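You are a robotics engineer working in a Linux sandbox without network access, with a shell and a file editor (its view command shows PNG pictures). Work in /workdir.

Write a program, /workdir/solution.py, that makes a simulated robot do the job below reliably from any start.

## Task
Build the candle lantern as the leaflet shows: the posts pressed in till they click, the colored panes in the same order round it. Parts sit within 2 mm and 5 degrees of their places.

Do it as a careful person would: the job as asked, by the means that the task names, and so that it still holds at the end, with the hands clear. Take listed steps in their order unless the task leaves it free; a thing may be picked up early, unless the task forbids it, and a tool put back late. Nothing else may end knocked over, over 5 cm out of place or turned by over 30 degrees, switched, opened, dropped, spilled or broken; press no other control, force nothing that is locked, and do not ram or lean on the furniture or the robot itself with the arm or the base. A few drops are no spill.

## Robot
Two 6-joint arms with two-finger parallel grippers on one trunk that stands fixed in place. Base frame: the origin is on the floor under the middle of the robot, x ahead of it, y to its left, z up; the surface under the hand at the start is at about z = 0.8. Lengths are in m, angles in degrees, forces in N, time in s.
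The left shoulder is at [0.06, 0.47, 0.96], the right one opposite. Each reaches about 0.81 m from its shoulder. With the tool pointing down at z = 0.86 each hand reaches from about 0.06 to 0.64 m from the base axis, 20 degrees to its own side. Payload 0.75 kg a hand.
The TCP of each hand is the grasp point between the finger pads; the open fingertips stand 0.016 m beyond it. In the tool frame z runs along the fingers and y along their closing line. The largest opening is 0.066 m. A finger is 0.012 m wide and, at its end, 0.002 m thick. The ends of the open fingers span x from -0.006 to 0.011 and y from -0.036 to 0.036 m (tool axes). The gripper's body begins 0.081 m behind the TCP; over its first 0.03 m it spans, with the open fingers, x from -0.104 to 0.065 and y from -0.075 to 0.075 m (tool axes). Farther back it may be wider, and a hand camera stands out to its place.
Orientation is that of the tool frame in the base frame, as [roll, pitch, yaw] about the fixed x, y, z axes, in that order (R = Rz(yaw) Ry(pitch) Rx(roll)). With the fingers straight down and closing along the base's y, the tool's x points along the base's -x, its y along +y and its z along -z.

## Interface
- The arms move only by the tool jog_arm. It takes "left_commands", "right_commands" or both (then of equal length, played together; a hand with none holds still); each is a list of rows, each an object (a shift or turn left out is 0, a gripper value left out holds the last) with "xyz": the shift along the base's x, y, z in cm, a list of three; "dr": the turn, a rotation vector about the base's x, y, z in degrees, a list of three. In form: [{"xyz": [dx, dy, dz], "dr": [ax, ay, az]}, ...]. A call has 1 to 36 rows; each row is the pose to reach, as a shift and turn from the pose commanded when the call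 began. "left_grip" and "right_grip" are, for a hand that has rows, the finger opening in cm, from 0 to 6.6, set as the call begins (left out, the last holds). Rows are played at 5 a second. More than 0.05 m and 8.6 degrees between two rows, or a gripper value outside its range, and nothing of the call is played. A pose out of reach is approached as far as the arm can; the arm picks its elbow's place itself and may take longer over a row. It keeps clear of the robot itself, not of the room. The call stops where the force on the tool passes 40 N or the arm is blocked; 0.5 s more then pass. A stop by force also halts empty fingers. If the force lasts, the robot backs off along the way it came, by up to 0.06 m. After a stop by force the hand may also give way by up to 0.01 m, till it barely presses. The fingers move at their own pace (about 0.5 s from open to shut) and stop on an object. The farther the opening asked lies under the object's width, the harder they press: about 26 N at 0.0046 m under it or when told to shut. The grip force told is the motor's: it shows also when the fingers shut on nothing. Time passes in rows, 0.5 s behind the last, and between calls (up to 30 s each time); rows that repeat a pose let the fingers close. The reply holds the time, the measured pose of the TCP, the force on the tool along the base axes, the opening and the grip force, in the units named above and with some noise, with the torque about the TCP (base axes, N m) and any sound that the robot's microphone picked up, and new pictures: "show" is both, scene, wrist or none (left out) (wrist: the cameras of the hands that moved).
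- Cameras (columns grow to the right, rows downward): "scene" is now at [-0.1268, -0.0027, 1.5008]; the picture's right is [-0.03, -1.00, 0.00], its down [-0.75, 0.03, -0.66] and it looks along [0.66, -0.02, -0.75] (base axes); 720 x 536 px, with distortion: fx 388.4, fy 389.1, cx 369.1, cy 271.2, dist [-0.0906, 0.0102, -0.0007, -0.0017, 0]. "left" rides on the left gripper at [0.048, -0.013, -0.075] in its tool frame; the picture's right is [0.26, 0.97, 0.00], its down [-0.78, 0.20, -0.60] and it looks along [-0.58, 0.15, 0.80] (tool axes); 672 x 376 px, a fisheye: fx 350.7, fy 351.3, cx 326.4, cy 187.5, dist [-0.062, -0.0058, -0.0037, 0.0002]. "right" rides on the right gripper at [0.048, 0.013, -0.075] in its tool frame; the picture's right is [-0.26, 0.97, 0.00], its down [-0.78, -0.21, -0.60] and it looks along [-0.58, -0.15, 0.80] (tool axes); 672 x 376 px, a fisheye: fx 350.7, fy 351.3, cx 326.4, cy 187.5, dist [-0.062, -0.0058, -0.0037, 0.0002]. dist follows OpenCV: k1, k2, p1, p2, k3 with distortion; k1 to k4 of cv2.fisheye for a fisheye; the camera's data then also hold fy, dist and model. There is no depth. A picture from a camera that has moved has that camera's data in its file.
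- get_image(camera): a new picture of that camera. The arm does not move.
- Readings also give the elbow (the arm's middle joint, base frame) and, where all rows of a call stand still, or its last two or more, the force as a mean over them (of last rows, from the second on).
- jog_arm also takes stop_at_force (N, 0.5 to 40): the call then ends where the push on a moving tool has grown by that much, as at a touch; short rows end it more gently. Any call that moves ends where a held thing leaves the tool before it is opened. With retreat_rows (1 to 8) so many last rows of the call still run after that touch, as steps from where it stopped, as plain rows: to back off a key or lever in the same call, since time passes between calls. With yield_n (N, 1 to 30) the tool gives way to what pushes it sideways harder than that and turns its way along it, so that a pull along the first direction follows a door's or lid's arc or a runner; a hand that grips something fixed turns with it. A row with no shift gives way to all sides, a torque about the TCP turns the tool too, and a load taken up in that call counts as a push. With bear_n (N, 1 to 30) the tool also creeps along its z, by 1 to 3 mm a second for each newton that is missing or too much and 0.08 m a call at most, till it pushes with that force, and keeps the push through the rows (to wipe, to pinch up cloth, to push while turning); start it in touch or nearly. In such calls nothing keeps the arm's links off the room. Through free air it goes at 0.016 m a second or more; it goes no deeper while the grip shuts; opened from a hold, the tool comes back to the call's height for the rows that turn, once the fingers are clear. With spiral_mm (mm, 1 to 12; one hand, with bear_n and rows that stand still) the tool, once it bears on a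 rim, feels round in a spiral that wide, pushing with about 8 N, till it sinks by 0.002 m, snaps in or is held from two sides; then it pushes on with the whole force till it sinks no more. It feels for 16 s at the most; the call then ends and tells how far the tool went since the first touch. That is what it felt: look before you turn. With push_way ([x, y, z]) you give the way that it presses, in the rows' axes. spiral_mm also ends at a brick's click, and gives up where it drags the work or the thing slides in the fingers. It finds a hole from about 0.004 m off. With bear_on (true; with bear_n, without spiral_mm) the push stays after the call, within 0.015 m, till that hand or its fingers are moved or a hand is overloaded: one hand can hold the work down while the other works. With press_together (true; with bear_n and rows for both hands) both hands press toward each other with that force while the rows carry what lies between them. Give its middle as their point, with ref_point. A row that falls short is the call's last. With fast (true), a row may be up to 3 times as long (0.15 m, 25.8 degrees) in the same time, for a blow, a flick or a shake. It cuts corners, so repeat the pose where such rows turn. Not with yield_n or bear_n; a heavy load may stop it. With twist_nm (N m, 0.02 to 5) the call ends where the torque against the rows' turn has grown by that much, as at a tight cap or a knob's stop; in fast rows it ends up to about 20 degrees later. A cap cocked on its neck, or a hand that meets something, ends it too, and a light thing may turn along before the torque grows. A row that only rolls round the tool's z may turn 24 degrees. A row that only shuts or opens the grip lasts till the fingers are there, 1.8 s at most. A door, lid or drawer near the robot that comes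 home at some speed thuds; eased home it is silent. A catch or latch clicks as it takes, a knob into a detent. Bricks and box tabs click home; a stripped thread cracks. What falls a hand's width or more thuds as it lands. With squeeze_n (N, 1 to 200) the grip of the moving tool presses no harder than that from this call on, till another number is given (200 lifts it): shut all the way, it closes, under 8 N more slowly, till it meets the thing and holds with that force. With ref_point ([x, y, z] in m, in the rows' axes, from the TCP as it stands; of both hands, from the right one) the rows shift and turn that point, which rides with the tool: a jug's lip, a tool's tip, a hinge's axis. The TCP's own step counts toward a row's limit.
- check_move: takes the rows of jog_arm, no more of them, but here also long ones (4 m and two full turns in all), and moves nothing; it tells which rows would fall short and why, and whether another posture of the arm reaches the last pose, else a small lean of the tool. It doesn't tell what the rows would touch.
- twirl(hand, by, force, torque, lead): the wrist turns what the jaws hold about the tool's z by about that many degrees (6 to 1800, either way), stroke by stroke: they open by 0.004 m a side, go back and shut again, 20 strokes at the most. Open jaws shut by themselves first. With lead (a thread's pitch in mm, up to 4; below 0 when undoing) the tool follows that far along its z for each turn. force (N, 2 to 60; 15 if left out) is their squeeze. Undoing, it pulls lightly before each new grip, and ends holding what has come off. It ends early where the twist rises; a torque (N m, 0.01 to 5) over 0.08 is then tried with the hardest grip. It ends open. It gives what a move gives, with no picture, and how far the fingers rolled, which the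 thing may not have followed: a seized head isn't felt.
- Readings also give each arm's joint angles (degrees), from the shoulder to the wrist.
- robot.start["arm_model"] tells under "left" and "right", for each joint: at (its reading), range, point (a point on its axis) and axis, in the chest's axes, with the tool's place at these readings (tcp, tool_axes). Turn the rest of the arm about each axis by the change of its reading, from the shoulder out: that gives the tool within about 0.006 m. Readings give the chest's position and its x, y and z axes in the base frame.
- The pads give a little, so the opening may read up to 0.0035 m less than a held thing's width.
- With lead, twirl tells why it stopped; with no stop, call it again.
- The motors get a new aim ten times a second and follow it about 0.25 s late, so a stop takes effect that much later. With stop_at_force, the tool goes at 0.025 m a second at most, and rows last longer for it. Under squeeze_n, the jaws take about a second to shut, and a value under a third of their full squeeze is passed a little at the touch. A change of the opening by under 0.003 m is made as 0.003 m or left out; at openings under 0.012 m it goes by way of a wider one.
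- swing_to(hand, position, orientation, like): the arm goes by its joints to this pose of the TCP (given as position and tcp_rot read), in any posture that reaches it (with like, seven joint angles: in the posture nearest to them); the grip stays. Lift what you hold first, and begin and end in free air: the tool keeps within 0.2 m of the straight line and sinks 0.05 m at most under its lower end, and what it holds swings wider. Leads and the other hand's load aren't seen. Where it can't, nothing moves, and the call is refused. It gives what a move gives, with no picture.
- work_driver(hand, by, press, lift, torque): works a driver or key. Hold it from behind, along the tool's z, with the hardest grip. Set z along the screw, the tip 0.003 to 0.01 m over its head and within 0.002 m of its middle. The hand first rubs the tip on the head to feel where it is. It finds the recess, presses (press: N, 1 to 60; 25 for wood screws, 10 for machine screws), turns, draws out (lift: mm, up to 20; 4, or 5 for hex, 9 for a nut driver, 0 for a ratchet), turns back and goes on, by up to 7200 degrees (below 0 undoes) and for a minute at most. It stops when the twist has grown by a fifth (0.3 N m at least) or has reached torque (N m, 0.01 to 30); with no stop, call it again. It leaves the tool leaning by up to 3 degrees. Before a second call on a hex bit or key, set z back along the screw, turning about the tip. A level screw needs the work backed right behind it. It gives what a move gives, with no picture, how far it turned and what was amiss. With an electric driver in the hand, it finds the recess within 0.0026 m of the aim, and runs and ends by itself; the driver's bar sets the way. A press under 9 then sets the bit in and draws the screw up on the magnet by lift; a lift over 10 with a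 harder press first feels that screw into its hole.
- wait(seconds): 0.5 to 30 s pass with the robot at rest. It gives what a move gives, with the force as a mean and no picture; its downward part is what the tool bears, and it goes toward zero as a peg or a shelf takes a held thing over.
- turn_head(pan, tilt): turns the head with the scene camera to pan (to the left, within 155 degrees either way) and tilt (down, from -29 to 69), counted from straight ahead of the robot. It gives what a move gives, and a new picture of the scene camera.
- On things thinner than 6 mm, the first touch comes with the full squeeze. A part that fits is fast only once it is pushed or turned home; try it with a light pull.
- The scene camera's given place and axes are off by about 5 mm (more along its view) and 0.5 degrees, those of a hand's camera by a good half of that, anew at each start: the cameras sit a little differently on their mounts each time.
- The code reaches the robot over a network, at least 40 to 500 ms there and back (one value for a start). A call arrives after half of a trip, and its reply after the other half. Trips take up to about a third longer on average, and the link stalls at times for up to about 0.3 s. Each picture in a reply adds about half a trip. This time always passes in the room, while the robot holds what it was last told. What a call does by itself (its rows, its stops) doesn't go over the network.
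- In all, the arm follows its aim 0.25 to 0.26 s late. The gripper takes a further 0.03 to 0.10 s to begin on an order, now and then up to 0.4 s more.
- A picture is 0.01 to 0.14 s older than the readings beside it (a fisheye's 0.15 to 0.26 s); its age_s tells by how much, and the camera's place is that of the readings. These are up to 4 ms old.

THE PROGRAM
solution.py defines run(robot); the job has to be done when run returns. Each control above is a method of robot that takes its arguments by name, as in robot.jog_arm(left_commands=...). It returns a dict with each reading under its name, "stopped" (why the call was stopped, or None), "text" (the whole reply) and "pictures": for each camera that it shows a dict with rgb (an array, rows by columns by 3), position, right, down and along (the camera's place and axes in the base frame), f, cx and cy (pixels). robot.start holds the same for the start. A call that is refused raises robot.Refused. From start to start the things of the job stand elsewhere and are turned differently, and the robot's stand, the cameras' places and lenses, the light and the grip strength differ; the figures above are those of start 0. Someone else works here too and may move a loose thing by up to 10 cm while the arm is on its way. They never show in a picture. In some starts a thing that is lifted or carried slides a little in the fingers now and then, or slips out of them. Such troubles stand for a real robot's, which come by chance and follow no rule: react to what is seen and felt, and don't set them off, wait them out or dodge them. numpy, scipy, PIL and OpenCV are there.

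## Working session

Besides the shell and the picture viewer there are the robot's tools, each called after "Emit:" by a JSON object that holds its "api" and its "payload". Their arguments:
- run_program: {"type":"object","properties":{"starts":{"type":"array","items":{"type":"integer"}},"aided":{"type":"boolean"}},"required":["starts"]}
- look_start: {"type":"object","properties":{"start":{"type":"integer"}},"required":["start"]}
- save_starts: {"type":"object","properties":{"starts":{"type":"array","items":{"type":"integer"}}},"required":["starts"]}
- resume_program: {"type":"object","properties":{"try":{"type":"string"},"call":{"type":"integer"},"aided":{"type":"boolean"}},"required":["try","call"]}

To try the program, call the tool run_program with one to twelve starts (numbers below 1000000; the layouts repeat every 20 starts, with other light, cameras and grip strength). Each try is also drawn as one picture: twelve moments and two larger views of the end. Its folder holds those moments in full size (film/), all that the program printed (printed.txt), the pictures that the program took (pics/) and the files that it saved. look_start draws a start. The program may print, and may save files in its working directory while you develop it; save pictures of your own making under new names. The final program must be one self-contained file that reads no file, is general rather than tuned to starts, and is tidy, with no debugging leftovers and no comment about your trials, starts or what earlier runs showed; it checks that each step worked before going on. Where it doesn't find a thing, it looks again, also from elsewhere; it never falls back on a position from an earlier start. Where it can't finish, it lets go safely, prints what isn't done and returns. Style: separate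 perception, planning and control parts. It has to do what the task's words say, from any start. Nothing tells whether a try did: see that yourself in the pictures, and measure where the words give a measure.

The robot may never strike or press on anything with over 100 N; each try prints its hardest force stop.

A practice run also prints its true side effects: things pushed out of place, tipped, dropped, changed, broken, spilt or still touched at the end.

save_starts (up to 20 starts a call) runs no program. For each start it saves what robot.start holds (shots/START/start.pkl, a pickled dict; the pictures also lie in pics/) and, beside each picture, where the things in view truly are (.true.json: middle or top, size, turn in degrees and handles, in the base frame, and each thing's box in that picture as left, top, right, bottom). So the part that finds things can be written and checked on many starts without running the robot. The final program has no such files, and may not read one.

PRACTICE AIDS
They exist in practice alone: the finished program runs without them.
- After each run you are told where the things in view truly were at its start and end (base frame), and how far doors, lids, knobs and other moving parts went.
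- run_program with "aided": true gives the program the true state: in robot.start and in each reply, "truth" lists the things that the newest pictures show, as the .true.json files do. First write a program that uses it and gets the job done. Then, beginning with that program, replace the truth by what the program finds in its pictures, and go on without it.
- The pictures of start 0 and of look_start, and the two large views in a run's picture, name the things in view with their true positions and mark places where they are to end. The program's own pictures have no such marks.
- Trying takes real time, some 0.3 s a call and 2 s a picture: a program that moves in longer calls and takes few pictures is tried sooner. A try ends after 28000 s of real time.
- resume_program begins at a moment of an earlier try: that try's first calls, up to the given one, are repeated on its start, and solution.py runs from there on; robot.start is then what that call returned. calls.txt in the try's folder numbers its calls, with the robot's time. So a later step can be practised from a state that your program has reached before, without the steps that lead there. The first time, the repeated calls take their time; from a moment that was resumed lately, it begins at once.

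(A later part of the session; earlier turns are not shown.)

View /workdir/tmp/mont0.png

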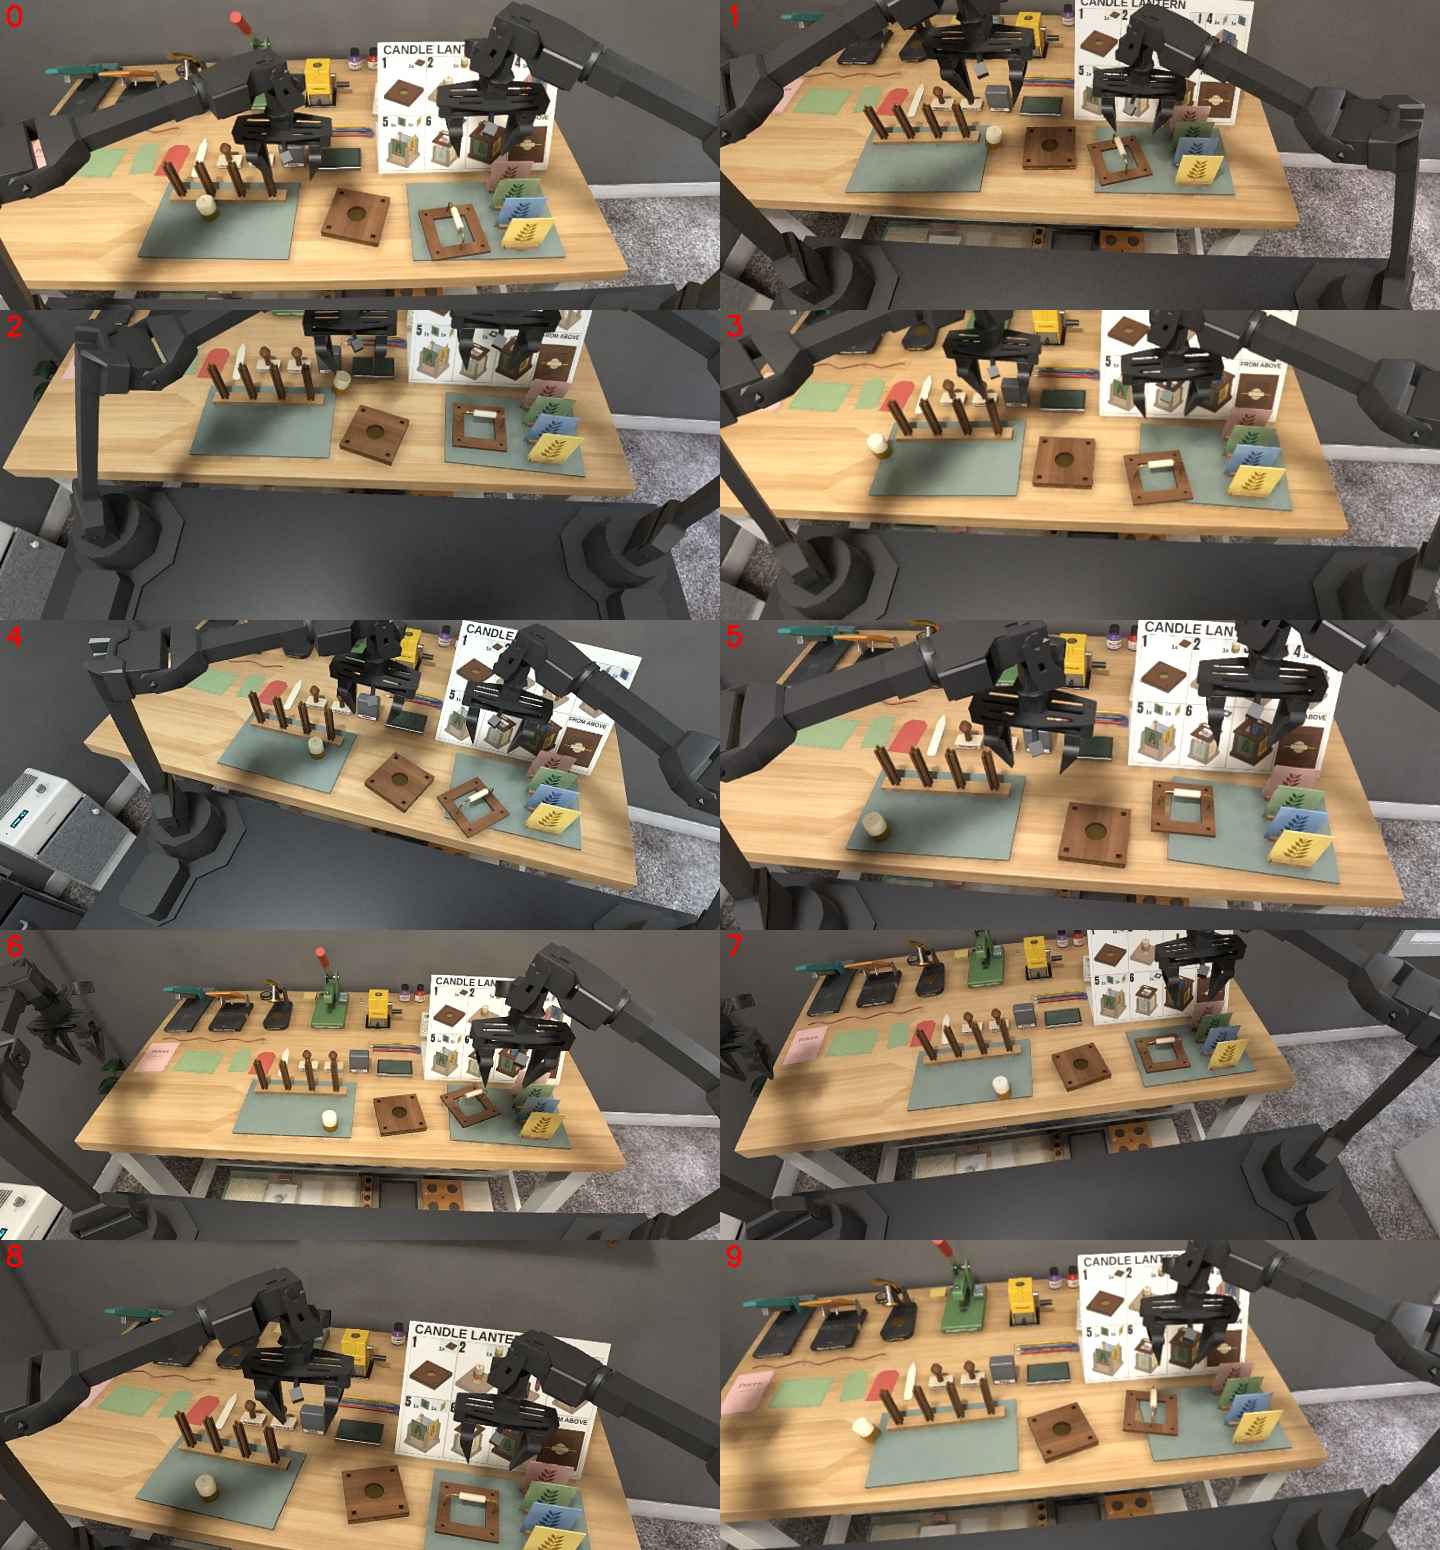

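View /workdir/tmp/mont10.png

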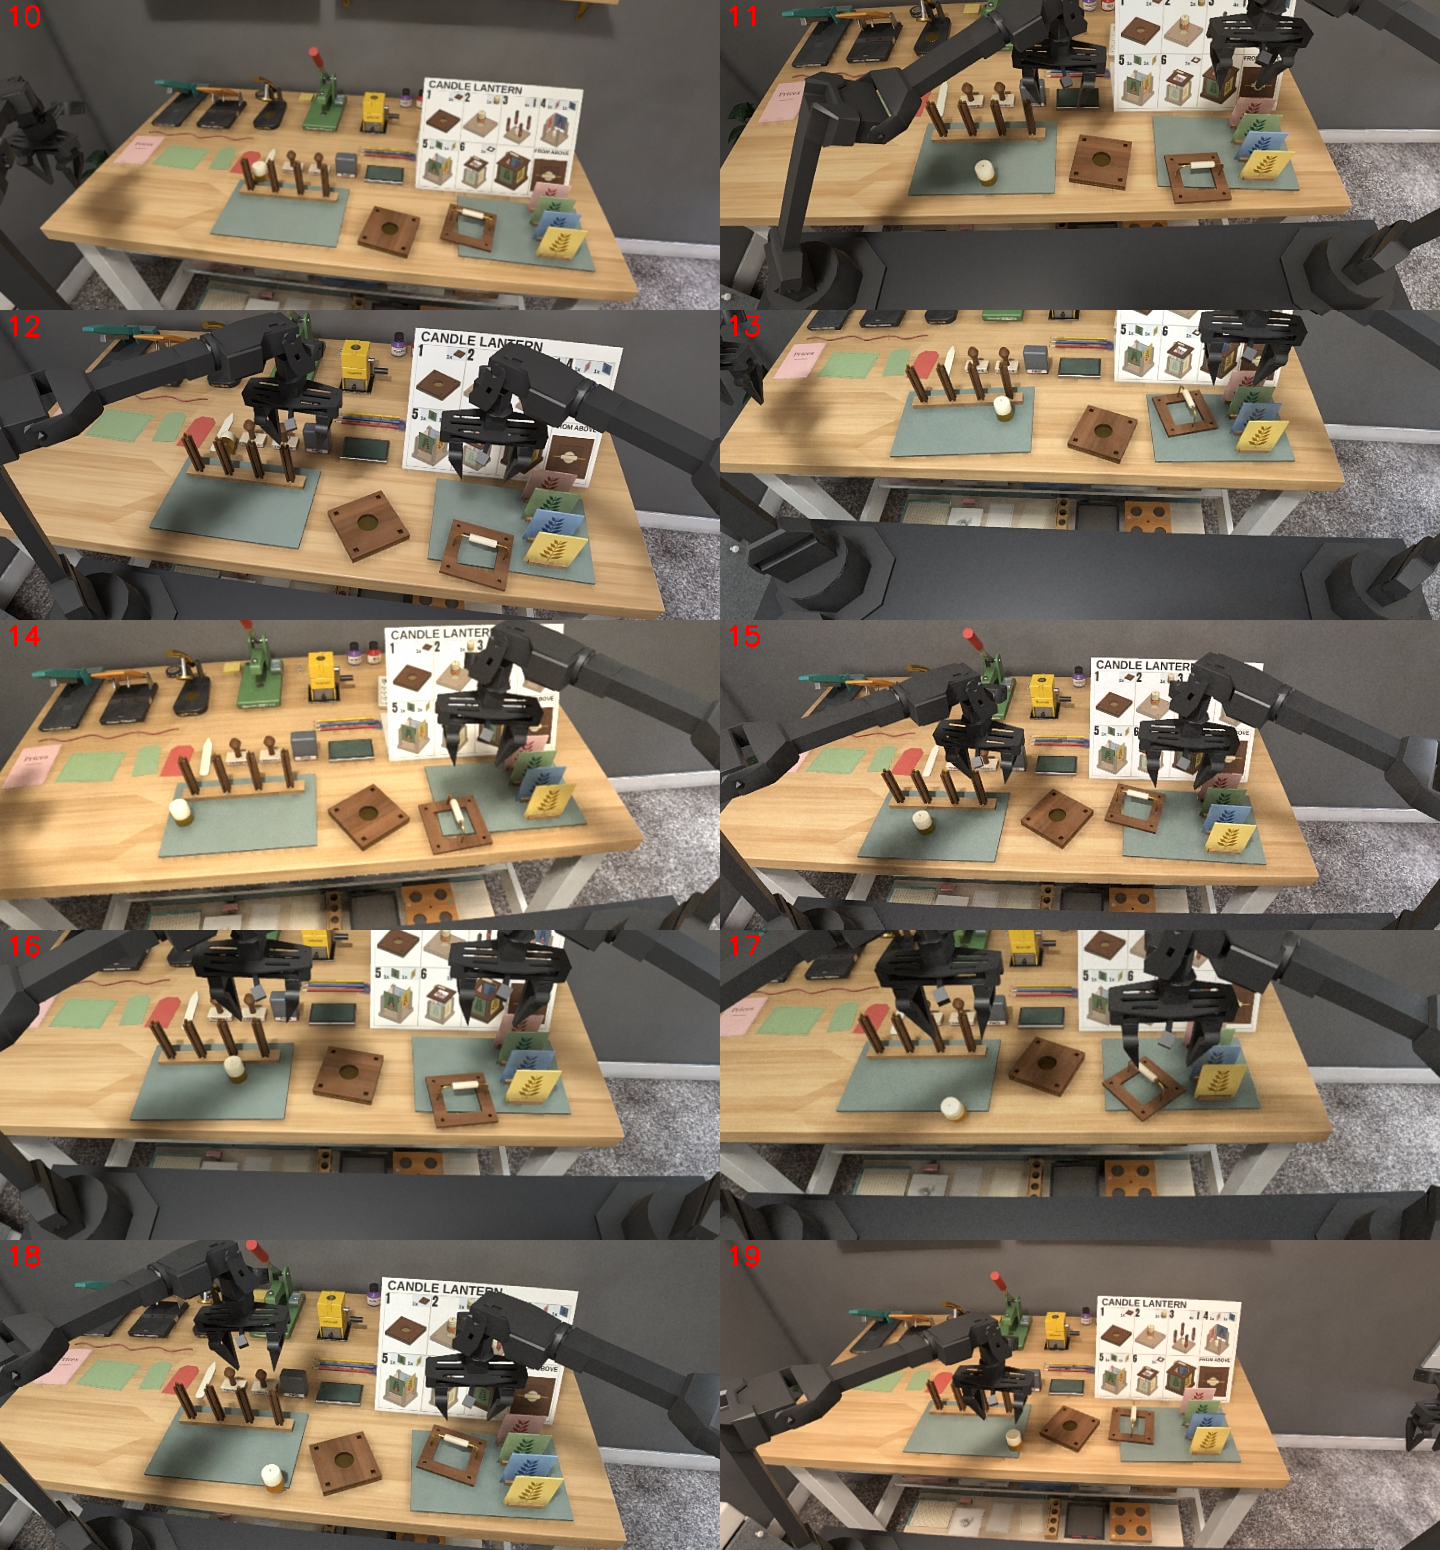

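```bash
cd /workdir; python3 -c "
import pickle, json, numpy as np
for i in range(20):
    d=pickle.load(open(f'shots/{i}/start.pkl','rb'))
    print(i,'L',d['left_position'],d['left_tcp_rot'],d['left_joint angles'],d['left_width'])
    print('  R',d['right_position'],d['right_tcp_rot'],d['right_joint angles'],d['head pan, tilt'])
    p=d['pictures']
    print('   scene',p['scene']['position'],p['scene']['f'],p['scene']['dist'],'hand f',p['left']['f'],p['right']['f'],p['left']['cx'],p['left']['cy'],p['left']['dist'])
for i in range(20):
    seen={}
    for c in ['scene','left','right']:
        for o in json.load(open(f'shots/{i}/pics/000_{c}.true.json'))['things']:
            seen[(o['name'],tuple(o['centre']))]=o
    print('---',i)
    for o in seen.values():
        if any(w in o['name'] for w in ['candle','leaf','post','top']): print('   ',o['name'],o['centre'],o['size'],o['yaw'],o['tilt'],o['foot_top_z'], [k for k in o if k not in ('name','centre','size','yaw','tilt','foot_top_z','box')])
" | cut -c1-230 | head -260
```

```text
0 L [0.3303, 0.1264, 1.0124] [179.1, -0.8, 179.8] [51.8, 16.4, 0.0, 77.1, 0.1, 87.7, 51.5] 0.0661
  R [0.3024, -0.1839, 1.0859] [-179.2, -0.8, -179.9] [49.7, 4.0, 0.0, 80.1, 0.1, 97.0, 49.5] [-1.9, 49.0]
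   scene [-0.1268 -0.0027  1.5008] 388.4 [-0.0906  0.0102 -0.0007 -0.0017  0.    ] hand f 350.7 350.7 326.4 187.5 [-0.062  -0.0058 -0.0037  0.0002]
1 L [0.3088, 0.1743, 1.1083] [179.1, -0.7, 179.8] [50.0, 7.1, 0.0, 71.9, 0.0, 102.2, 49.8] 0.0659
  R [0.3464, -0.0617, 1.0112] [-178.9, -0.9, -179.7] [54.9, 30.8, 0.0, 54.7, 0.1, 95.9, 54.5] [2.7, 53.8]
   scene [-0.1317  0.0036  1.4942] 371.8 [-0.0906  0.0102 -0.0007 -0.0017  0.    ] hand f 350.7 350.7 326.4 187.5 [-0.062  -0.0058 -0.0037  0.0002]
2 L [0.3505, 0.0429, 1.0111] [178.9, -0.7, 179.7] [55.8, 35.9, 0.0, 46.0, 0.0, 99.5, 55.5] 0.0661
  R [0.3036, -0.1813, 1.0737] [-179.1, -0.7, -179.8] [49.8, 4.4, 0.0, 82.0, 0.0, 94.8, 49.6] [2.6, 63.0]
   scene [-0.1423  0.0029  1.483 ] 359.8 [-0.0906  0.0102 -0.0007 -0.0017  0.    ] hand f 350.7 350.7 326.4 187.5 [-0.062  -0.0058 -0.0037  0.0002]
3 L [0.372, 0.1901, 1.0126] [179.1, -0.9, 179.8] [41.9, 12.8, 0.0, 82.4, 0.0, 86.1, 41.7] 0.066
  R [0.3382, -0.0982, 1.012] [-178.9, -0.7, -179.7] [53.2, 22.3, 0.0, 68.3, 0.0, 90.7, 52.9] [3.0, 57.1]
   scene [-0.1354  0.0037  1.49  ] 391.4 [-0.0906  0.0102 -0.0007 -0.0017  0.    ] hand f 350.7 350.7 326.4 187.5 [-0.062  -0.0058 -0.0037  0.0002]
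4 L [0.3196, 0.1523, 1.0431] [179.0, -0.9, 179.8] [50.7, 10.8, 0.0, 79.2, 0.1, 91.3, 50.5] 0.066
  R [0.3427, -0.0821, 1.0118] [-179.0, -0.8, -179.7] [53.9, 25.9, 0.0, 62.6, 0.0, 92.8, 53.5] [16.3, 58.0]
   scene [-0.139   0.0198  1.489 ] 337.2 [-0.0906  0.0102 -0.0007 -0.0017  0.    ] hand f 350.7 350.7 326.4 187.5 [-0.062  -0.0058 -0.0037  0.0002]
5 L [0.2678, 0.1102, 1.0626] [178.9, -0.6, 179.8] [60.0, 12.0, 0.0, 73.9, 0.1, 95.3, 59.7] 0.0659
  R [0.31, -0.1702, 1.0955] [-179.1, -0.8, -179.7] [50.1, 7.4, 0.0, 73.9, 0.1, 99.9, 49.8] [4.5, 52.0]
   scene [-0.13    0.006   1.4967] 428.5 [-0.0906  0.0102 -0.0007 -0.0017  0.    ] hand f 350.7 350.7 326.4 187.5 [-0.062  -0.0058 -0.0037  0.0002]
6 L [0.3757, 0.6511, 1.0663] [-179.3, -1.4, -179.9] [-29.8, 1.9, 0.0, 86.6, -0.1, 93.1, -29.7] 0.066
  R [0.2853, -0.2099, 1.1207] [-179.2, -0.6, -179.9] [49.2, -1.1, 0.0, 79.7, 0.0, 102.4, 49.0] [2.8, 48.9]
   scene [-0.1268  0.004   1.5009] 332.6 [-0.0906  0.0102 -0.0007 -0.0017  0.    ] hand f 350.7 350.7 326.4 187.5 [-0.062  -0.0058 -0.0037  0.0002]
7 L [0.3832, 0.6333, 1.0028] [-179.3, -1.4, -179.9] [-26.8, 2.5, 0.0, 98.0, 0.0, 81.1, -26.7] 0.066
  R [0.3549, -0.2722, 1.0889] [-179.4, -0.9, -179.9] [33.9, 0.1, 0.0, 84.3, 0.0, 96.6, 33.7] [-8.3, 56.0]
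   scene [-0.1348 -0.0105  1.4915] 332.4 [-0.0906  0.0102 -0.0007 -0.0017  0.    ] hand f 350.7 350.7 326.4 187.5 [-0.062  -0.0058 -0.0037  0.0002]
8 L [0.2997, 0.19, 1.092] [179.1, -0.7, 179.9] [49.5, 2.9, 0.0, 80.4, 0.0, 97.9, 49.4] 0.066
  R [0.3373, -0.1028, 1.0125] [-179.0, -0.7, -179.7] [52.9, 21.3, 0.0, 69.8, 0.0, 90.2, 52.5] [10.7, 43.7]
   scene [-0.1236  0.0157  1.5084] 408.0 [-0.0906  0.0102 -0.0007 -0.0017  0.    ] hand f 350.7 350.7 326.4 187.5 [-0.062  -0.0058 -0.0037  0.0002]
9 L [0.3729, 0.6519, 1.0002] [-179.2, -1.3, -179.8] [-30.2, 2.5, 0.0, 98.5, 0.0, 80.6, -30.0] 0.066
  R [0.3542, -0.2219, 1.0625] [-179.3, -0.9, -179.8] [40.2, 5.7, 0.0, 82.4, 0.0, 93.1, 39.9] [-6.4, 50.2]
   scene [-0.1284 -0.0088  1.4991] 388.6 [-0.0906  0.0102 -0.0007 -0.0017  0.    ] hand f 350.7 350.7 326.4 187.5 [-0.062  -0.0058 -0.0037  0.0002]
10 L [0.3445, 0.6943, 1.0327] [-179.1, -1.3, -179.9] [-38.2, 1.8, 0.0, 93.1, -0.1, 86.7, -38.1] 0.066
  R [0.3056, -0.7387, 1.0844] [179.0, -1.1, 179.7] [-47.5, 2.1, 0.0, 82.9, -0.1, 96.5, -47.3] [6.6, 41.3]
   scene [-0.1208  0.0099  1.512 ] 374.0 [-0.0906  0.0102 -0.0007 -0.0017  0.    ] hand f 350.7 350.7 326.4 187.5 [-0.062  -0.0058 -0.0037  0.0002]
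11 L [0.3508, 0.0342, 1.0107] [178.8, -0.8, 179.7] [56.3, 38.5, 0.0, 41.4, 0.0, 101.6, 55.9] 0.0661
  R [0.3242, -0.2648, 1.0762] [-179.3, -0.8, -179.9] [37.8, -4.0, 0.0, 91.7, 0.0, 93.4, 37.7] [-1.7, 57.2]
   scene [-0.1353 -0.0022  1.4899] 369.4 [-0.0906  0.0102 -0.0007 -0.0017  0.    ] hand f 350.7 350.7 326.4 187.5 [-0.062  -0.0058 -0.0037  0.0002]
12 L [0.3671, 0.2002, 1.0132] [179.2, -0.8, 179.9] [41.3, 10.8, 0.0, 85.1, 0.0, 85.3, 41.2] 0.0659
  R [0.3338, -0.113, 1.0125] [-179.0, -0.7, -179.7] [52.5, 19.1, 0.0, 73.1, 0.0, 89.0, 52.2] [8.0, 51.0]
   scene [-0.1295  0.0109  1.498 ] 415.4 [-0.0906  0.0102 -0.0007 -0.0017  0.    ] hand f 350.7 350.7 326.4 187.5 [-0.062  -0.0058 -0.0037  0.0002]
13 L [0.3474, 0.6905, 1.0018] [-179.1, -1.2, -179.9] [-37.5, 2.5, 0.0, 98.2, -0.1, 80.8, -37.4] 0.0659
  R [0.356, -0.2188, 1.0606] [-179.2, -0.9, -179.7] [40.3, 6.4, 0.0, 81.8, 0.0, 93.0, 40.0] [2.3, 58.3]
   scene [-0.1367  0.0028  1.4885] 383.0 [-0.0906  0.0102 -0.0007 -0.0017  0.    ] hand f 350.7 350.7 326.4 187.5 [-0.062  -0.0058 -0.0037  0.0002]
14 L [0.3816, 0.6367, 1.0023] [-179.4, -1.3, -179.9] [-27.4, 2.5, 0.0, 98.2, -0.1, 80.9, -27.3] 0.066
  R [0.3497, -0.2284, 1.0507] [-179.2, -0.9, -179.8] [39.8, 4.3, 0.0, 86.5, 0.0, 90.4, 39.6] [-5.3, 47.9]
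   scene [-0.1261 -0.0074  1.5024] 427.0 [-0.0906  0.0102 -0.0007 -0.0017  0.    ] hand f 350.7 350.7 326.4 187.5 [-0.062  -0.0058 -0.0037  0.0002]
15 L [0.3622, 0.2088, 1.0138] [179.3, -0.9, 179.8] [40.8, 8.9, 0.0, 87.5, 0.0, 84.7, 40.6] 0.0661
  R [0.3222, -0.1441, 1.0531] [-179.1, -0.7, -179.6] [51.2, 12.4, 0.0, 75.2, 0.0, 93.5, 50.8] [1.9, 49.4]
   scene [-0.1272  0.0026  1.5002] 371.2 [-0.0906  0.0102 -0.0007 -0.0017  0.    ] hand f 350.7 350.7 326.4 187.5 [-0.062  -0.0058 -0.0037  0.0002]
16 L [0.3109, 0.1693, 1.0801] [179.1, -0.8, 179.9] [50.1, 7.3, 0.0, 77.0, 0.1, 96.9, 50.0] 0.0659
  R [0.3119, -0.1665, 1.0845] [-179.0, -0.8, -179.8] [50.3, 8.1, 0.0, 75.1, 0.1, 98.1, 50.0] [1.4, 55.9]
   scene [-0.1339  0.0018  1.4915] 416.7 [-0.0906  0.0102 -0.0007 -0.0017  0.    ] hand f 350.7 350.7 326.4 187.5 [-0.062  -0.0058 -0.0037  0.0002]
17 L [0.3086, 0.1748, 1.0931] [179.1, -0.8, 179.9] [49.9, 6.5, 0.0, 75.6, 0.1, 99.2, 49.8] 0.066
  R [0.2692, -0.1058, 1.0755] [-179.0, -0.6, -179.7] [60.1, 13.2, 0.0, 69.8, 0.1, 98.2, 59.7] [-0.1, 53.5]
   scene [-1.3120e-01 -2.0000e-04  1.4947e+00] 422.2 [-0.0906  0.0102 -0.0007 -0.0017  0.    ] hand f 350.7 350.7 326.4 187.5 [-0.062  -0.0058 -0.0037  0.0002]
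18 L [0.388, 0.2753, 1.0423] [179.4, -1.1, 179.8] [30.6, 5.1, 0.0, 87.1, 0.1, 89.1, 30.4] 0.0661
  R [0.335, -0.1077, 1.0124] [-179.0, -0.7, -179.8] [52.8, 20.1, 0.0, 71.6, 0.0, 89.5, 52.5] [5.9, 48.6]
   scene [-0.1269  0.0082  1.5013] 396.7 [-0.0906  0.0102 -0.0007 -0.0017  0.    ] hand f 350.7 350.7 326.4 187.5 [-0.062  -0.0058 -0.0037  0.0002]
19 L [0.3642, 0.2051, 1.0132] [179.3, -0.8, 179.9] [41.0, 9.6, 0.0, 86.6, 0.1, 84.8, 40.8] 0.066
  R [0.3369, -0.7029, 1.0006] [179.1, -1.3, 179.8] [-40.0, 2.5, 0.0, 98.4, -0.2, 80.6, -39.7] [2.5, 45.8]
   scene [-0.124   0.0036  1.5053] 338.4 [-0.0906  0.0102 -0.0007 -0.0017  0.    ] hand f 350.7 350.7 326.4 187.5 [-0.062  -0.0058 -0.0037  0.0002]
--- 0
    votive candle [0.39, 0.34, 0.832] [0.04, 0.04, 0.048] 149.0 0 [0.808, 0.856] []
    lantern top [0.332, -0.189, 0.836] [0.124, 0.124, 0.057] -172.0 0 [0.808, 0.865] []
    grooved post [0.44, 0.415, 0.87] [0.016, 0.016, 0.121] -92.0 0 [0.81, 0.931] []
    grooved post [0.438, 0.345, 0.87] [0.016, 0.016, 0.121] -92.0 0 [0.81, 0.931] []
    grooved post [0.436, 0.275, 0.87] [0.016, 0.016, 0.121] -92.0 0 [0.81, 0.931] []
    grooved post [0.434, 0.205, 0.87] [0.016, 0.016, 0.121] -92.0 0 [0.81, 0.931] []
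    post board [0.382, 0.311, 0.81] [0.32, 0.205, 0.02] -92.0 0 [0.8, 0.82] []
--- 1
    votive candle [0.468, 0.259, 0.828] [0.04, 0.04, 0.048] -130.0 16 [0.797, 0.859] []
    lantern top [0.426, -0.046, 0.836] [0.124, 0.124, 0.057] -163.0 0 [0.808, 0.865] []
    grooved post [0.467, 0.541, 0.87] [0.016, 0.016, 0.121] -87.0 0 [0.81, 0.931] []
    grooved post [0.471, 0.471, 0.87] [0.016, 0.016, 0.121] -87.0 0 [0.81, 0.931] []
    grooved post [0.475, 0.401, 0.87] [0.016, 0.016, 0.121] -87.0 0 [0.81, 0.931] []
    grooved post [0.479, 0.331, 0.87] [0.016, 0.016, 0.121] -87.0 0 [0.81, 0.931] []
    leaflet [0.658, -0.14, 0.933] [0.42, 0.193, 0.265] -90.0 0 [0.8, 1.065] []
    post board [0.418, 0.433, 0.81] [0.32, 0.205, 0.02] -87.0 0 [0.8, 0.82] []
--- 2
    votive candle [0.478, 0.086, 0.829] [0.04, 0.04, 0.048] -142.0 19 [0.797, 0.861] []
    lantern top [0.374, -0.243, 0.836] [0.124, 0.124, 0.057] -95.0 0 [0.808, 0.865] []
    grooved post [0.435, 0.365, 0.87] [0.016, 0.016, 0.121] -90.0 0 [0.81, 0.931] []
    grooved post [0.435, 0.295, 0.87] [0.016, 0.016, 0.121] -90.0 0 [0.81, 0.931] []
    grooved post [0.435, 0.225, 0.87] [0.016, 0.016, 0.121] -90.0 0 [0.81, 0.931] []
    grooved post [0.435, 0.155, 0.87] [0.016, 0.016, 0.121] -90.0 0 [0.81, 0.931] []
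    post board [0.38, 0.26, 0.81] [0.32, 0.205, 0.02] -90.0 0 [0.8, 0.82] []
--- 3
    votive candle [0.38, 0.504, 0.832] [0.04, 0.04, 0.048] -63.0 0 [0.808, 0.856] []
    lantern top [0.336, -0.107, 0.836] [0.124, 0.124, 0.057] 99.0 0 [0.808, 0.865] []
    grooved post [0.429, 0.454, 0.87] [0.016, 0.016, 0.121] -88.0 0 [0.81, 0.931] []
    grooved post [0.432, 0.384, 0.87] [0.016, 0.016, 0.121] -88.0 0 [0.81, 0.931] []
    grooved post [0.435, 0.314, 0.87] [0.016, 0.016, 0.121] -88.0 0 [0.81, 0.931] []
    grooved post [0.437, 0.245, 0.87] [0.016, 0.016, 0.121] -88.0 0 [0.81, 0.931] []
    post board [0.378, 0.347, 0.81] [0.32, 0.205, 0.02] -88.0 0 [0.8, 0.82] []
--- 4
    votive candle [0.369, 0.306, 0.832] [0.04, 0.04, 0.048] -104.0 0 [0.808, 0.856] []
    lantern top [0.323, -0.105, 0.836] [0.124, 0.124, 0.057] 135.0 0 [0.808, 0.865] []
    grooved post [0.427, 0.495, 0.87] [0.016, 0.016, 0.121] -91.0 0 [0.81, 0.931] []
    grooved post [0.425, 0.425, 0.87] [0.016, 0.016, 0.121] -91.0 0 [0.81, 0.931] []
    grooved post [0.424, 0.355, 0.87] [0.016, 0.016, 0.121] -91.0 0 [0.81, 0.931] []
    grooved post [0.422, 0.285, 0.87] [0.016, 0.016, 0.121] -91.0 0 [0.81, 0.931] []
    leaflet [0.608, -0.19, 0.933] [0.42, 0.193, 0.265] -90.0 0 [0.8, 1.065] []
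    post board [0.369, 0.391, 0.81] [0.32, 0.205, 0.02] -91.0 0 [0.8, 0.82] []
--- 5
    votive candle [0.291, 0.442, 0.832] [0.04, 0.04, 0.048] -27.0 0 [0.808, 0.856] []
    lantern top [0.398, -0.142, 0.836] [0.124, 0.124, 0.057] 87.0 0 [0.808, 0.865] []
    grooved post [0.411, 0.45, 0.87] [0.016, 0.016, 0.121] -89.0 0 [0.81, 0.931] []
    grooved post [0.412, 0.38, 0.87] [0.016, 0.016, 0.121] -89.0 0 [0.81, 0.931] []
    grooved post [0.412, 0.31, 0.87] [0.016, 0.016, 0.121] -89.0 0 [0.81, 0.931] []
    grooved post [0.413, 0.24, 0.87] [0.016, 0.016, 0.121] -89.0 0 [0.81, 0.931] []
    post board [0.357, 0.344, 0.81] [0.32, 0.205, 0.02] -89.0 0 [0.8, 0.82] []
    leaflet [0.608, -0.24, 0.933] [0.42, 0.193, 0.265] -90.0 0 [0.8, 1.065] []
--- 6
    votive candle [0.413, 0.131, 0.832] [0.04, 0.04, 0.048] -179.0 0 [0.808, 0.856] []
    lantern top [0.506, -0.252, 0.836] [0.124, 0.124, 0.057] -64.0 0 [0.808, 0.865] []
    grooved post [0.539, 0.339, 0.87] [0.016, 0.016, 0.121] -90.0 0 [0.81, 0.931] []
    grooved post [0.539, 0.269, 0.87] [0.016, 0.016, 0.121] -90.0 0 [0.81, 0.931] []
    grooved post [0.539, 0.199, 0.87] [0.016, 0.016, 0.121] -90.0 0 [0.81, 0.931] []
    grooved post [0.539, 0.129, 0.87] [0.016, 0.016, 0.121] -90.0 0 [0.81, 0.931] []
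--- 7
    votive candle [0.396, 0.137, 0.832] [0.04, 0.04, 0.048] 32.0 0 [0.808, 0.856] []
    lantern top [0.468, -0.297, 0.836] [0.124, 0.124, 0.057] -88.0 0 [0.808, 0.865] []
    grooved post [0.538, 0.328, 0.87] [0.016, 0.016, 0.121] -91.0 0 [0.81, 0.931] []
    grooved post [0.537, 0.258, 0.87] [0.016, 0.016, 0.121] -91.0 0 [0.81, 0.931] []
    grooved post [0.537, 0.188, 0.87] [0.016, 0.016, 0.121] -91.0 0 [0.81, 0.931] []
    grooved post [0.536, 0.118, 0.87] [0.016, 0.016, 0.121] -91.0 0 [0.81, 0.931] []
    leaflet [0.708, -0.34, 0.933] [0.42, 0.193, 0.265] -90.0 0 [0.8, 1.065] []
--- 8
    votive candle [0.313, 0.435, 0.832] [0.04, 0.04, 0.048] -24.0 0 [0.808, 0.856] []
    lantern top [0.369, -0.101, 0.836] [0.124, 0.124, 0.057] -92.0 0 [0.808, 0.865] []
    grooved post [0.431, 0.534, 0.87] [0.016, 0.016, 0.121] -93.0 0 [0.81, 0.931] []
    grooved post [0.428, 0.464, 0.87] [0.016, 0.016, 0.121] -93.0 0 [0.81, 0.931] []
    grooved post [0.424, 0.394, 0.87] [0.016, 0.016, 0.121] -93.0 0 [0.81, 0.931] []
    grooved post [0.421, 0.324, 0.87] [0.016, 0.016, 0.121] -93.0 0 [0.81, 0.931] []
    leaflet [0.596, -0.143, 0.933] [0.42, 0.193, 0.265] -91.0 0 [0.8, 1.065] []
    post board [0.371, 0.432, 0.81] [0.32, 0.205, 0.02] -93.0 0 [0.8, 0.82] []
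--- 9
    votive candle [0.448, 0.425, 0.829] [0.04, 0.04, 0.048] 81.0 18 [0.799, 0.858] []
    lantern top [0.443, -0.221, 0.836] [0.124, 0.124, 0.057] 167.0 0 [0.808, 0.865] []
    grooved post [0.469, 0.356, 0.87] [0.016, 0.016, 0.121] -88.0 0 [0.81, 0.931] []
    grooved post [0.472, 0.286, 0.87] [0.016, 0.016, 0.121] -88.0 0 [0.81, 0.931] []
    grooved post [0.474, 0.216, 0.87] [0.016, 0.016, 0.121] -88.0 0 [0.81, 0.931] []
    grooved post [0.477, 0.146, 0.87] [0.016, 0.016, 0.121] -88.0 0 [0.81, 0.931] []
    leaflet [0.658, -0.29, 0.933] [0.42, 0.193, 0.265] -90.0 0 [0.8, 1.065] []
--- 10
    votive candle [0.645, 0.41, 0.831] [0.04, 0.04, 0.048] -149.0 4 [0.805, 0.857] []
    lantern top [0.526, -0.169, 0.836] [0.124, 0.124, 0.057] -104.0 0 [0.808, 0.865] []
    grooved post [0.585, 0.415, 0.87] [0.016, 0.016, 0.121] -90.0 0 [0.81, 0.931] []
    grooved post [0.585, 0.345, 0.87] [0.016, 0.016, 0.121] -90.0 0 [0.81, 0.931] []
    grooved post [0.585, 0.275, 0.87] [0.016, 0.016, 0.121] -90.0 0 [0.81, 0.931] []
    grooved post [0.585, 0.205, 0.87] [0.016, 0.016, 0.121] -90.0 0 [0.81, 0.931] []
--- 11
    votive candle [0.314, 0.208, 0.832] [0.04, 0.04, 0.048] 125.0 0 [0.808, 0.856] []
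    lantern top [0.306, -0.25, 0.836] [0.124, 0.124, 0.057] 93.0 0 [0.808, 0.865] []
    grooved post [0.435, 0.326, 0.87] [0.016, 0.016, 0.121] -90.0 0 [0.81, 0.931] []
    grooved post [0.435, 0.256, 0.87] [0.016, 0.016, 0.121] -90.0 0 [0.81, 0.931] []
    grooved post [0.435, 0.186, 0.87] [0.016, 0.016, 0.121] -90.0 0 [0.81, 0.931] []
    grooved post [0.434, 0.116, 0.87] [0.016, 0.016, 0.121] -90.0 0 [0.81, 0.931] []
    post board [0.38, 0.222, 0.81] [0.32, 0.205, 0.02] -90.0 0 [0.8, 0.82] []
--- 12
    votive candle [0.523, 0.437, 0.819] [0.04, 0.04, 0.048] 98.0 93 [0.793, 0.845] []
    lantern top [0.306, -0.144, 0.836] [0.124, 0.124, 0.057] 79.0 0 [0.808, 0.865] []
    grooved post [0.435, 0.465, 0.87] [0.016, 0.016, 0.121] -91.0 0 [0.81, 0.931] []
    grooved post [0.434, 0.395, 0.87] [0.016, 0.016, 0.121] -91.0 0 [0.81, 0.931] []
    grooved post [0.433, 0.325, 0.87] [0.016, 0.016, 0.121] -91.0 0 [0.81, 0.931] []
    grooved post [0.432, 0.255, 0.87] [0.016, 0.016, 0.121] -91.0 0 [0.81, 0.931] []
    post board [0.378, 0.36, 0.81] [0.32, 0.205, 0.02] -91.0 0 [0.8, 0.82] []
--- 13
    votive candle [0.481, 0.228, 0.832] [0.04, 0.04, 0.048] 147.0 0 [0.808, 0.856] []
    lantern top [0.504, -0.197, 0.836] [0.124, 0.124, 0.057] 15.0 0 [0.808, 0.865] []
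    grooved post [0.516, 0.431, 0.87] [0.016, 0.016, 0.121] -86.0 0 [0.81, 0.931] []
    grooved post [0.521, 0.362, 0.87] [0.016, 0.016, 0.121] -86.0 0 [0.81, 0.931] []
    grooved post [0.526, 0.292, 0.87] [0.016, 0.016, 0.121] -86.0 0 [0.81, 0.931] []
    grooved post [0.531, 0.222, 0.87] [0.016, 0.016, 0.121] -86.0 0 [0.81, 0.931] []
    leaflet [0.708, -0.24, 0.933] [0.42, 0.193, 0.265] -90.0 0 [0.8, 1.065] []
--- 14
    votive candle [0.469, 0.328, 0.832] [0.04, 0.04, 0.048] -109.0 0 [0.808, 0.856] []
    lantern top [0.4, -0.237, 0.836] [0.124, 0.124, 0.057] 5.0 5 [0.8, 0.872] []
    grooved post [0.536, 0.312, 0.87] [0.016, 0.016, 0.121] -90.0 0 [0.81, 0.931] []
    grooved post [0.536, 0.242, 0.87] [0.016, 0.016, 0.121] -90.0 0 [0.81, 0.931] []
    grooved post [0.536, 0.172, 0.87] [0.016, 0.016, 0.121] -90.0 0 [0.81, 0.931] []
    grooved post [0.536, 0.102, 0.87] [0.016, 0.016, 0.121] -90.0 0 [0.81, 0.931] []
    leaflet [0.708, -0.34, 0.933] [0.42, 0.193, 0.265] -90.0 0 [0.8, 1.065] []
--- 15
    votive candle [0.379, 0.397, 0.832] [0.04, 0.04, 0.048] -40.0 0 [0.808, 0.856] []
    lantern top [0.459, -0.097, 0.836] [0.124, 0.124, 0.057] -107.0 0 [0.808, 0.865] []
    grooved post [0.454, 0.484, 0.87] [0.016, 0.016, 0.121] -90.0 0 [0.81, 0.931] []
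    grooved post [0.454, 0.414, 0.87] [0.016, 0.016, 0.121] -90.0 0 [0.81, 0.931] []
    grooved post [0.454, 0.344, 0.87] [0.016, 0.016, 0.121] -90.0 0 [0.81, 0.931] []
    grooved post [0.455, 0.274, 0.87] [0.016, 0.016, 0.121] -90.0 0 [0.81, 0.931] []
    post board [0.399, 0.379, 0.81] [0.32, 0.205, 0.02] -90.0 0 [0.8, 0.82] []
--- 16
    votive candle [0.409, 0.299, 0.832] [0.04, 0.04, 0.048] 20.0 0 [0.808, 0.856] []
    lantern top [0.357, -0.169, 0.836] [0.124, 0.124, 0.057] 97.0 0 [0.808, 0.865] []
    grooved post [0.456, 0.455, 0.87] [0.016, 0.016, 0.121] -88.0 0 [0.81, 0.931] []
    grooved post [0.458, 0.385, 0.87] [0.016, 0.016, 0.121] -88.0 0 [0.81, 0.931] []
    grooved post [0.46, 0.315, 0.87] [0.016, 0.016, 0.121] -88.0 0 [0.81, 0.931] []
    grooved post [0.462, 0.245, 0.87] [0.016, 0.016, 0.121] -88.0 0 [0.81, 0.931] []
    post board [0.404, 0.349, 0.81] [0.32, 0.205, 0.02] -88.0 0 [0.8, 0.82] []
    leaflet [0.658, -0.19, 0.933] [0.42, 0.193, 0.265] -90.0 0 [0.8, 1.065] []
--- 17
    votive candle [0.364, 0.262, 0.829] [0.04, 0.04, 0.048] -156.0 18 [0.798, 0.86] []
    lantern top [0.434, -0.117, 0.836] [0.124, 0.124, 0.057] 39.0 0 [0.808, 0.865] []
    grooved post [0.535, 0.465, 0.87] [0.016, 0.016, 0.121] -90.0 0 [0.81, 0.931] []
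    grooved post [0.535, 0.395, 0.87] [0.016, 0.016, 0.121] -90.0 0 [0.81, 0.931] []
    grooved post [0.535, 0.325, 0.87] [0.016, 0.016, 0.121] -90.0 0 [0.81, 0.931] []
    grooved post [0.535, 0.255, 0.87] [0.016, 0.016, 0.121] -90.0 0 [0.81, 0.931] []
    post board [0.48, 0.36, 0.81] [0.32, 0.205, 0.02] -90.0 0 [0.8, 0.82] []
--- 18
    votive candle [0.281, 0.25, 0.832] [0.04, 0.04, 0.048] 76.0 0 [0.808, 0.856] []
    lantern top [0.396, -0.111, 0.836] [0.124, 0.124, 0.057] -107.0 0 [0.808, 0.865] []
    grooved post [0.431, 0.487, 0.87] [0.016, 0.016, 0.121] -89.0 0 [0.81, 0.931] []
    grooved post [0.432, 0.418, 0.87] [0.016, 0.016, 0.121] -89.0 0 [0.81, 0.931] []
    grooved post [0.433, 0.348, 0.87] [0.016, 0.016, 0.121] -89.0 0 [0.81, 0.931] []
    grooved post [0.434, 0.278, 0.87] [0.016, 0.016, 0.121] -89.0 0 [0.81, 0.931] []
    post board [0.378, 0.382, 0.81] [0.32, 0.205, 0.02] -89.0 0 [0.8, 0.82] []
    leaflet [0.608, -0.14, 0.933] [0.42, 0.193, 0.265] -90.0 0 [0.8, 1.065] []
--- 19
    votive candle [0.453, 0.225, 0.832] [0.04, 0.04, 0.048] -140.0 0 [0.808, 0.856] []
    lantern top [0.542, -0.09, 0.836] [0.124, 0.124, 0.057] -6.0 0 [0.808, 0.865] []
    grooved post [0.576, 0.475, 0.87] [0.016, 0.016, 0.121] -90.0 0 [0.81, 0.931] []
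    grooved post [0.575, 0.405, 0.87] [0.016, 0.016, 0.121] -90.0 0 [0.81, 0.931] []
    grooved post [0.575, 0.335, 0.87] [0.016, 0.016, 0.121] -90.0 0 [0.81, 0.931] []
    grooved post [0.574, 0.265, 0.87] [0.016, 0.016, 0.121] -90.0 0 [0.81, 0.931] []
    post board [0.52, 0.371, 0.81] [0.32, 0.205, 0.02] -90.0 0 [0.8, 0.82] []
```

```bash
cd /workdir; mkdir -p dev; cat > dev/explib.py <<'EOF'
import numpy as np, pickle, time
from scipy.spatial.transform import Rotation as Rot
DOWN = np.array([[-1.,0,0],[0,1,0],[0,0,-1]])
def Rz(a): return Rot.from_euler('z',a,degrees=True).as_matrix()
def Ry(a): return Rot.from_euler('y',a,degrees=True).as_matrix()
def Rx(a): return Rot.from_euler('x',a,degrees=True).as_matrix()
def rpy(r): return Rot.from_euler('xyz',r,degrees=True).as_matrix()
class Ex:
    def __init__(s, robot):
        s.r=robot; s.last=robot.start; s.log=[('start',{},robot.start)]
    def pose(s,h): return np.array(s.last[h+'_position']), rpy(s.last[h+'_tcp_rot'])
    def call(s,name,**kw):
        out=getattr(s.r,name)(**kw)
        s.log.append((name,kw,out))
        if 'left_position' in out: s.last=out
        return out
    def rel(s,h,d,rv=(0,0,0),step=0.03,astep=8,hold=0,**kw):
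        d=np.array(d,float); rv=np.array(rv,float)
        n=int(max(1,np.ceil(np.linalg.norm(d)/step),np.ceil(np.linalg.norm(rv)/astep)))
        rows=[{'xyz':list(d*100*(i+1)/n),'dr':list(rv*(i+1)/n)} for i in range(n)]
        rows+=[rows[-1]]*hold
        if 'grip' in kw: kw[h+'_grip']=kw.pop('grip')
        return s.call('jog_arm',**{h+'_commands':rows},**kw)
    def go(s,h,p,R=None,**kw):
        p0,R0=s.pose(h)
        rv=(0,0,0) if R is None else Rot.from_matrix(R@R0.T).as_rotvec(degrees=True)
        return s.rel(h,np.array(p)-p0,rv,**kw)
    def show(s,h,tag=''):
        o=s.last
        print(tag,'t',o['time_s'],o[h+'_position'],o[h+'_tcp_rot'],'F',o[h+'_contact_force'],'M',o[h+'_moment'],'w',o[h+'_width'],o[h+'_grasp_force'],'q',o[h+'_joint angles'],o['stopped'])
    def save(s,name='log.pkl'):
        pickle.dump(s.log,open(name,'wb'))
EOF
cat > dev/e1.py <<'EOF'
def run(robot):
    import os
    print(os.getcwd(), os.listdir('.'))
    e=Ex(robot)
    try:
        o=e.go('right',[0.36,-0.19,1.10],Ry(-15)@DOWN,show='wrist'); print(o['text']); print(o.keys())
        o=e.go('right',[0.43,-0.12,1.03],Ry(-25)@DOWN,show='wrist'); e.show('right')
        o=e.go('right',[0.43,-0.28,1.03],Ry(-25)@DOWN,show='wrist'); e.show('right')
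        o=e.go('right',[0.47,-0.20,1.08],Ry(-25)@DOWN,show='wrist'); e.show('right')
        o=e.go('right',[0.47,-0.30,1.08],Ry(-25)@DOWN,show='wrist'); e.show('right')
        o=e.go('right',[0.30,-0.19,1.0],DOWN,show='wrist'); e.show('right')
        o=e.go('right',[0.27,-0.19,0.90],DOWN,show='wrist'); e.show('right')
        o=e.go('right',[0.27,-0.19,1.0],DOWN); e.show('right')
        o=e.go('right',[0.27,-0.32,0.95],DOWN,show='wrist'); e.show('right')
        o=e.go('left',[0.40,0.275,1.02],DOWN,show='wrist'); e.show('left')
        o=e.go('left',[0.42,0.275,0.96],DOWN,show='wrist'); e.show('left')
        o=e.go('left',[0.36,0.275,0.90],DOWN,show='wrist'); e.show('left')
        o=e.go('left',[0.34,0.275,1.0],DOWN); e.show('left')
        o=e.go('left',[0.32,0.016,0.92],DOWN,show='wrist'); e.show('left')
        o=e.go('left',[0.34,0.016,0.86],DOWN,show='both'); e.show('left')
        print(e.call('check_move',left_commands=[{'xyz':[20,-10,10]}]))
    finally:
        e.save()
EOF
cat dev/explib.py dev/e1.py > solution.py
```

```text
(no output)
```

Emit:
{"api": "run_program", "payload": {"starts": [0], "aided": true}}

```text
start 0: the program ran to its end; ended at 25 s after 16 calls; force stops 0; side effects: none; picture: runs/002_start0/film.png
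truly, at the start (base frame, m): lantern plinth middle [0.378, 0.016, 0.809], turned 165.0 degrees; votive candle middle [0.39, 0.34, 0.832], turned 149.0 degrees; blue pane middle [0.342, -0.324, 0.857], turned -91.0 degrees; pink pane middle [0.442, -0.325, 0.857], turned -91.0 degrees; yellow pane middle [0.292, -0.323, 0.857], turned -91.0 degrees; green pane middle [0.392, -0.325, 0.857], turned -91.0 degrees; lantern top middle [0.332, -0.189, 0.836], turned -172.0 degrees; grooved post middle [0.44, 0.415, 0.87], turned -92.0 degrees; grooved post middle [0.438, 0.345, 0.87], turned -92.0 degrees; grooved post middle [0.436, 0.275, 0.87], turned -92.0 degrees; grooved post middle [0.434, 0.205, 0.87], turned -92.0 degrees; post board middle [0.382, 0.311, 0.81], turned -92.0 degrees; self-inking stamp middle [0.55, 0.17, 0.835], turned -90.0 degrees; pane board middle [0.368, -0.259, 0.81], turned -91.0 degrees; open ink pad middle [0.555, 0.06, 0.807], turned -90.0 degrees; rubber stamp middle [0.55, 0.25, 0.834], turned -90.0 degrees
truly, at the end (base frame, m): lantern plinth middle [0.378, 0.016, 0.809], turned 165.0 degrees; votive candle middle [0.39, 0.34, 0.832], turned 149.0 degrees; blue pane middle [0.342, -0.324, 0.857], turned -91.0 degrees; pink pane middle [0.442, -0.325, 0.857], turned -91.0 degrees; yellow pane middle [0.292, -0.323, 0.857], turned -91.0 degrees; green pane middle [0.392, -0.325, 0.857], turned -91.0 degrees; lantern top middle [0.332, -0.189, 0.836], turned -172.0 degrees; grooved post middle [0.44, 0.415, 0.87], turned -92.0 degrees; grooved post middle [0.438, 0.345, 0.87], turned -92.0 degrees; grooved post middle [0.436, 0.275, 0.87], turned -92.0 degrees; grooved post middle [0.434, 0.205, 0.87], turned -92.0 degrees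; pane board middle [0.368, -0.259, 0.81], turned -91.0 degrees; open ink pad middle [0.555, 0.06, 0.807], turned -90.0 degrees; self-inking stamp middle [0.55, 0.17, 0.835], turned -90.0 degrees; post board middle [0.382, 0.311, 0.81], turned -92.0 degrees; blunt pencil middle [0.647, 0.07, 0.803], turned 0.0 degrees
sture reaches the last pose from here)', 'left hand would fall short': 'row 1 (row 1: the arm is stretched; short by 0.172 m and 0.0 degrees; no clear posture reaches the last pose from here)', 'truth': [{'name': 'lantern plinth', 'centre': [0.378, 0.016, 0.809], 'size': [0.124, 0.124, 0.018], 'yaw': 165.0, 'tilt': 0, 'foot_top_z': [0.8, 0.818]}, {'name': 'votive candle', 'centre': [0.39, 0.34, 0.832], 'size': [0.04, 0.04, 0.048], 'yaw': 149.0, 'tilt': 0, 'foot_top_z': [0.808, 0.856]}, {'name': 'blue pane', 'centre': [0.342, -0.324, 0.857], 'size': [0.086, 0.003, 0.098], 'yaw': -91.0, 'tilt': 0, 'foot_top_z': [0.808, 0.906]}, {'name': 'pink pane', 'centre': [0.442, -0.325, 0.857], 'size': [0.086, 0.003, 0.098], 'yaw': -91.0, 'tilt': 0, 'foot_top_z': [0.808, 0.906]}, {'name': 'yellow pane', 'centre': [0.292, -0.323, 0.857], 'size': [0.086, 0.003, 0.098], 'yaw': -91.0, 'tilt': 0, 'foot_top_z': [0.808, 0.906]}, {'name': 'green pane', 'centre': [0.392, -0.325, 0.857], 'size': [0.086, 0.003, 0.098], 'yaw': -91.0, 'tilt': 0, 'foot_top_z': [0.808, 0.906]}, {'name': 'lantern top', 'centre': [0.332, -0.189, 0.836], 'size': [0.124, 0.124, 0.057], 'yaw': -172.0, 'tilt': 0, 'foot_top_z': [0.808, 0.865]}, {'name': 'grooved post', 'centre': [0.44, 0.415, 0.87], 'size': [0.016, 0.016, 0.121], 'yaw': -92.0, 'tilt': 0, 'foot_top_z': [0.81, 0.931]}, {'name': 'grooved post', 'centre': [0.438, 0.345, 0.87], 'size': [0.016, 0.016, 0.121], 'yaw': -92.0, 'tilt': 0, 'foot_top_z':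 [0.81, 0.931]}, {'name': 'grooved post', 'centre': [0.436, 0.275, 0.87], 'size': [0.016, 0.016, 0.121], 'yaw': -92.0, 'tilt': 0, 'foot_top_z': [0.81, 0.931]}, {'name': 'grooved post', 'centre': [0.434, 0.205, 0.87], 'size': [0.016, 0.016, 0.121], 'yaw': -92.0, 'tilt': 0, 'foot_top_z': [0.81, 0.931]}, {'name': 'pane board', 'centre': [0.368, -0.259, 0.81], 'size': [0.32, 0.205, 0.02], 'yaw': -91.0, 'tilt': 0, 'foot_top_z': [0.8, 0.82]}, {'name': 'open ink pad', 'centre': [0.555, 0.06, 0.807], 'size': [0.11, 0.07, 0.014], 'yaw': -90.0, 'tilt': 0, 'foot_top_z': [0.8, 0.814]}, {'name': 'self-inking stamp', 'centre': [0.55, 0.17, 0.835], 'size': [0.06, 0.034, 0.07], 'yaw': -90.0, 'tilt': 0, 'foot_top_z': [0.8, 0.87]}, {'name': 'post board', 'centre': [0.382, 0.311, 0.81], 'size': [0.32, 0.205, 0.02], 'yaw': -92.0, 'tilt': 0, 'foot_top_z': [0.8, 0.82]}, {'name': 'blunt pencil', 'centre': [0.647, 0.07, 0.803], 'size': [0.008, 0.007, 0.16], 'yaw': 0.0, 'tilt': 90, 'foot_top_z': [0.798, 0.808]}], 'pictures': {}}
```

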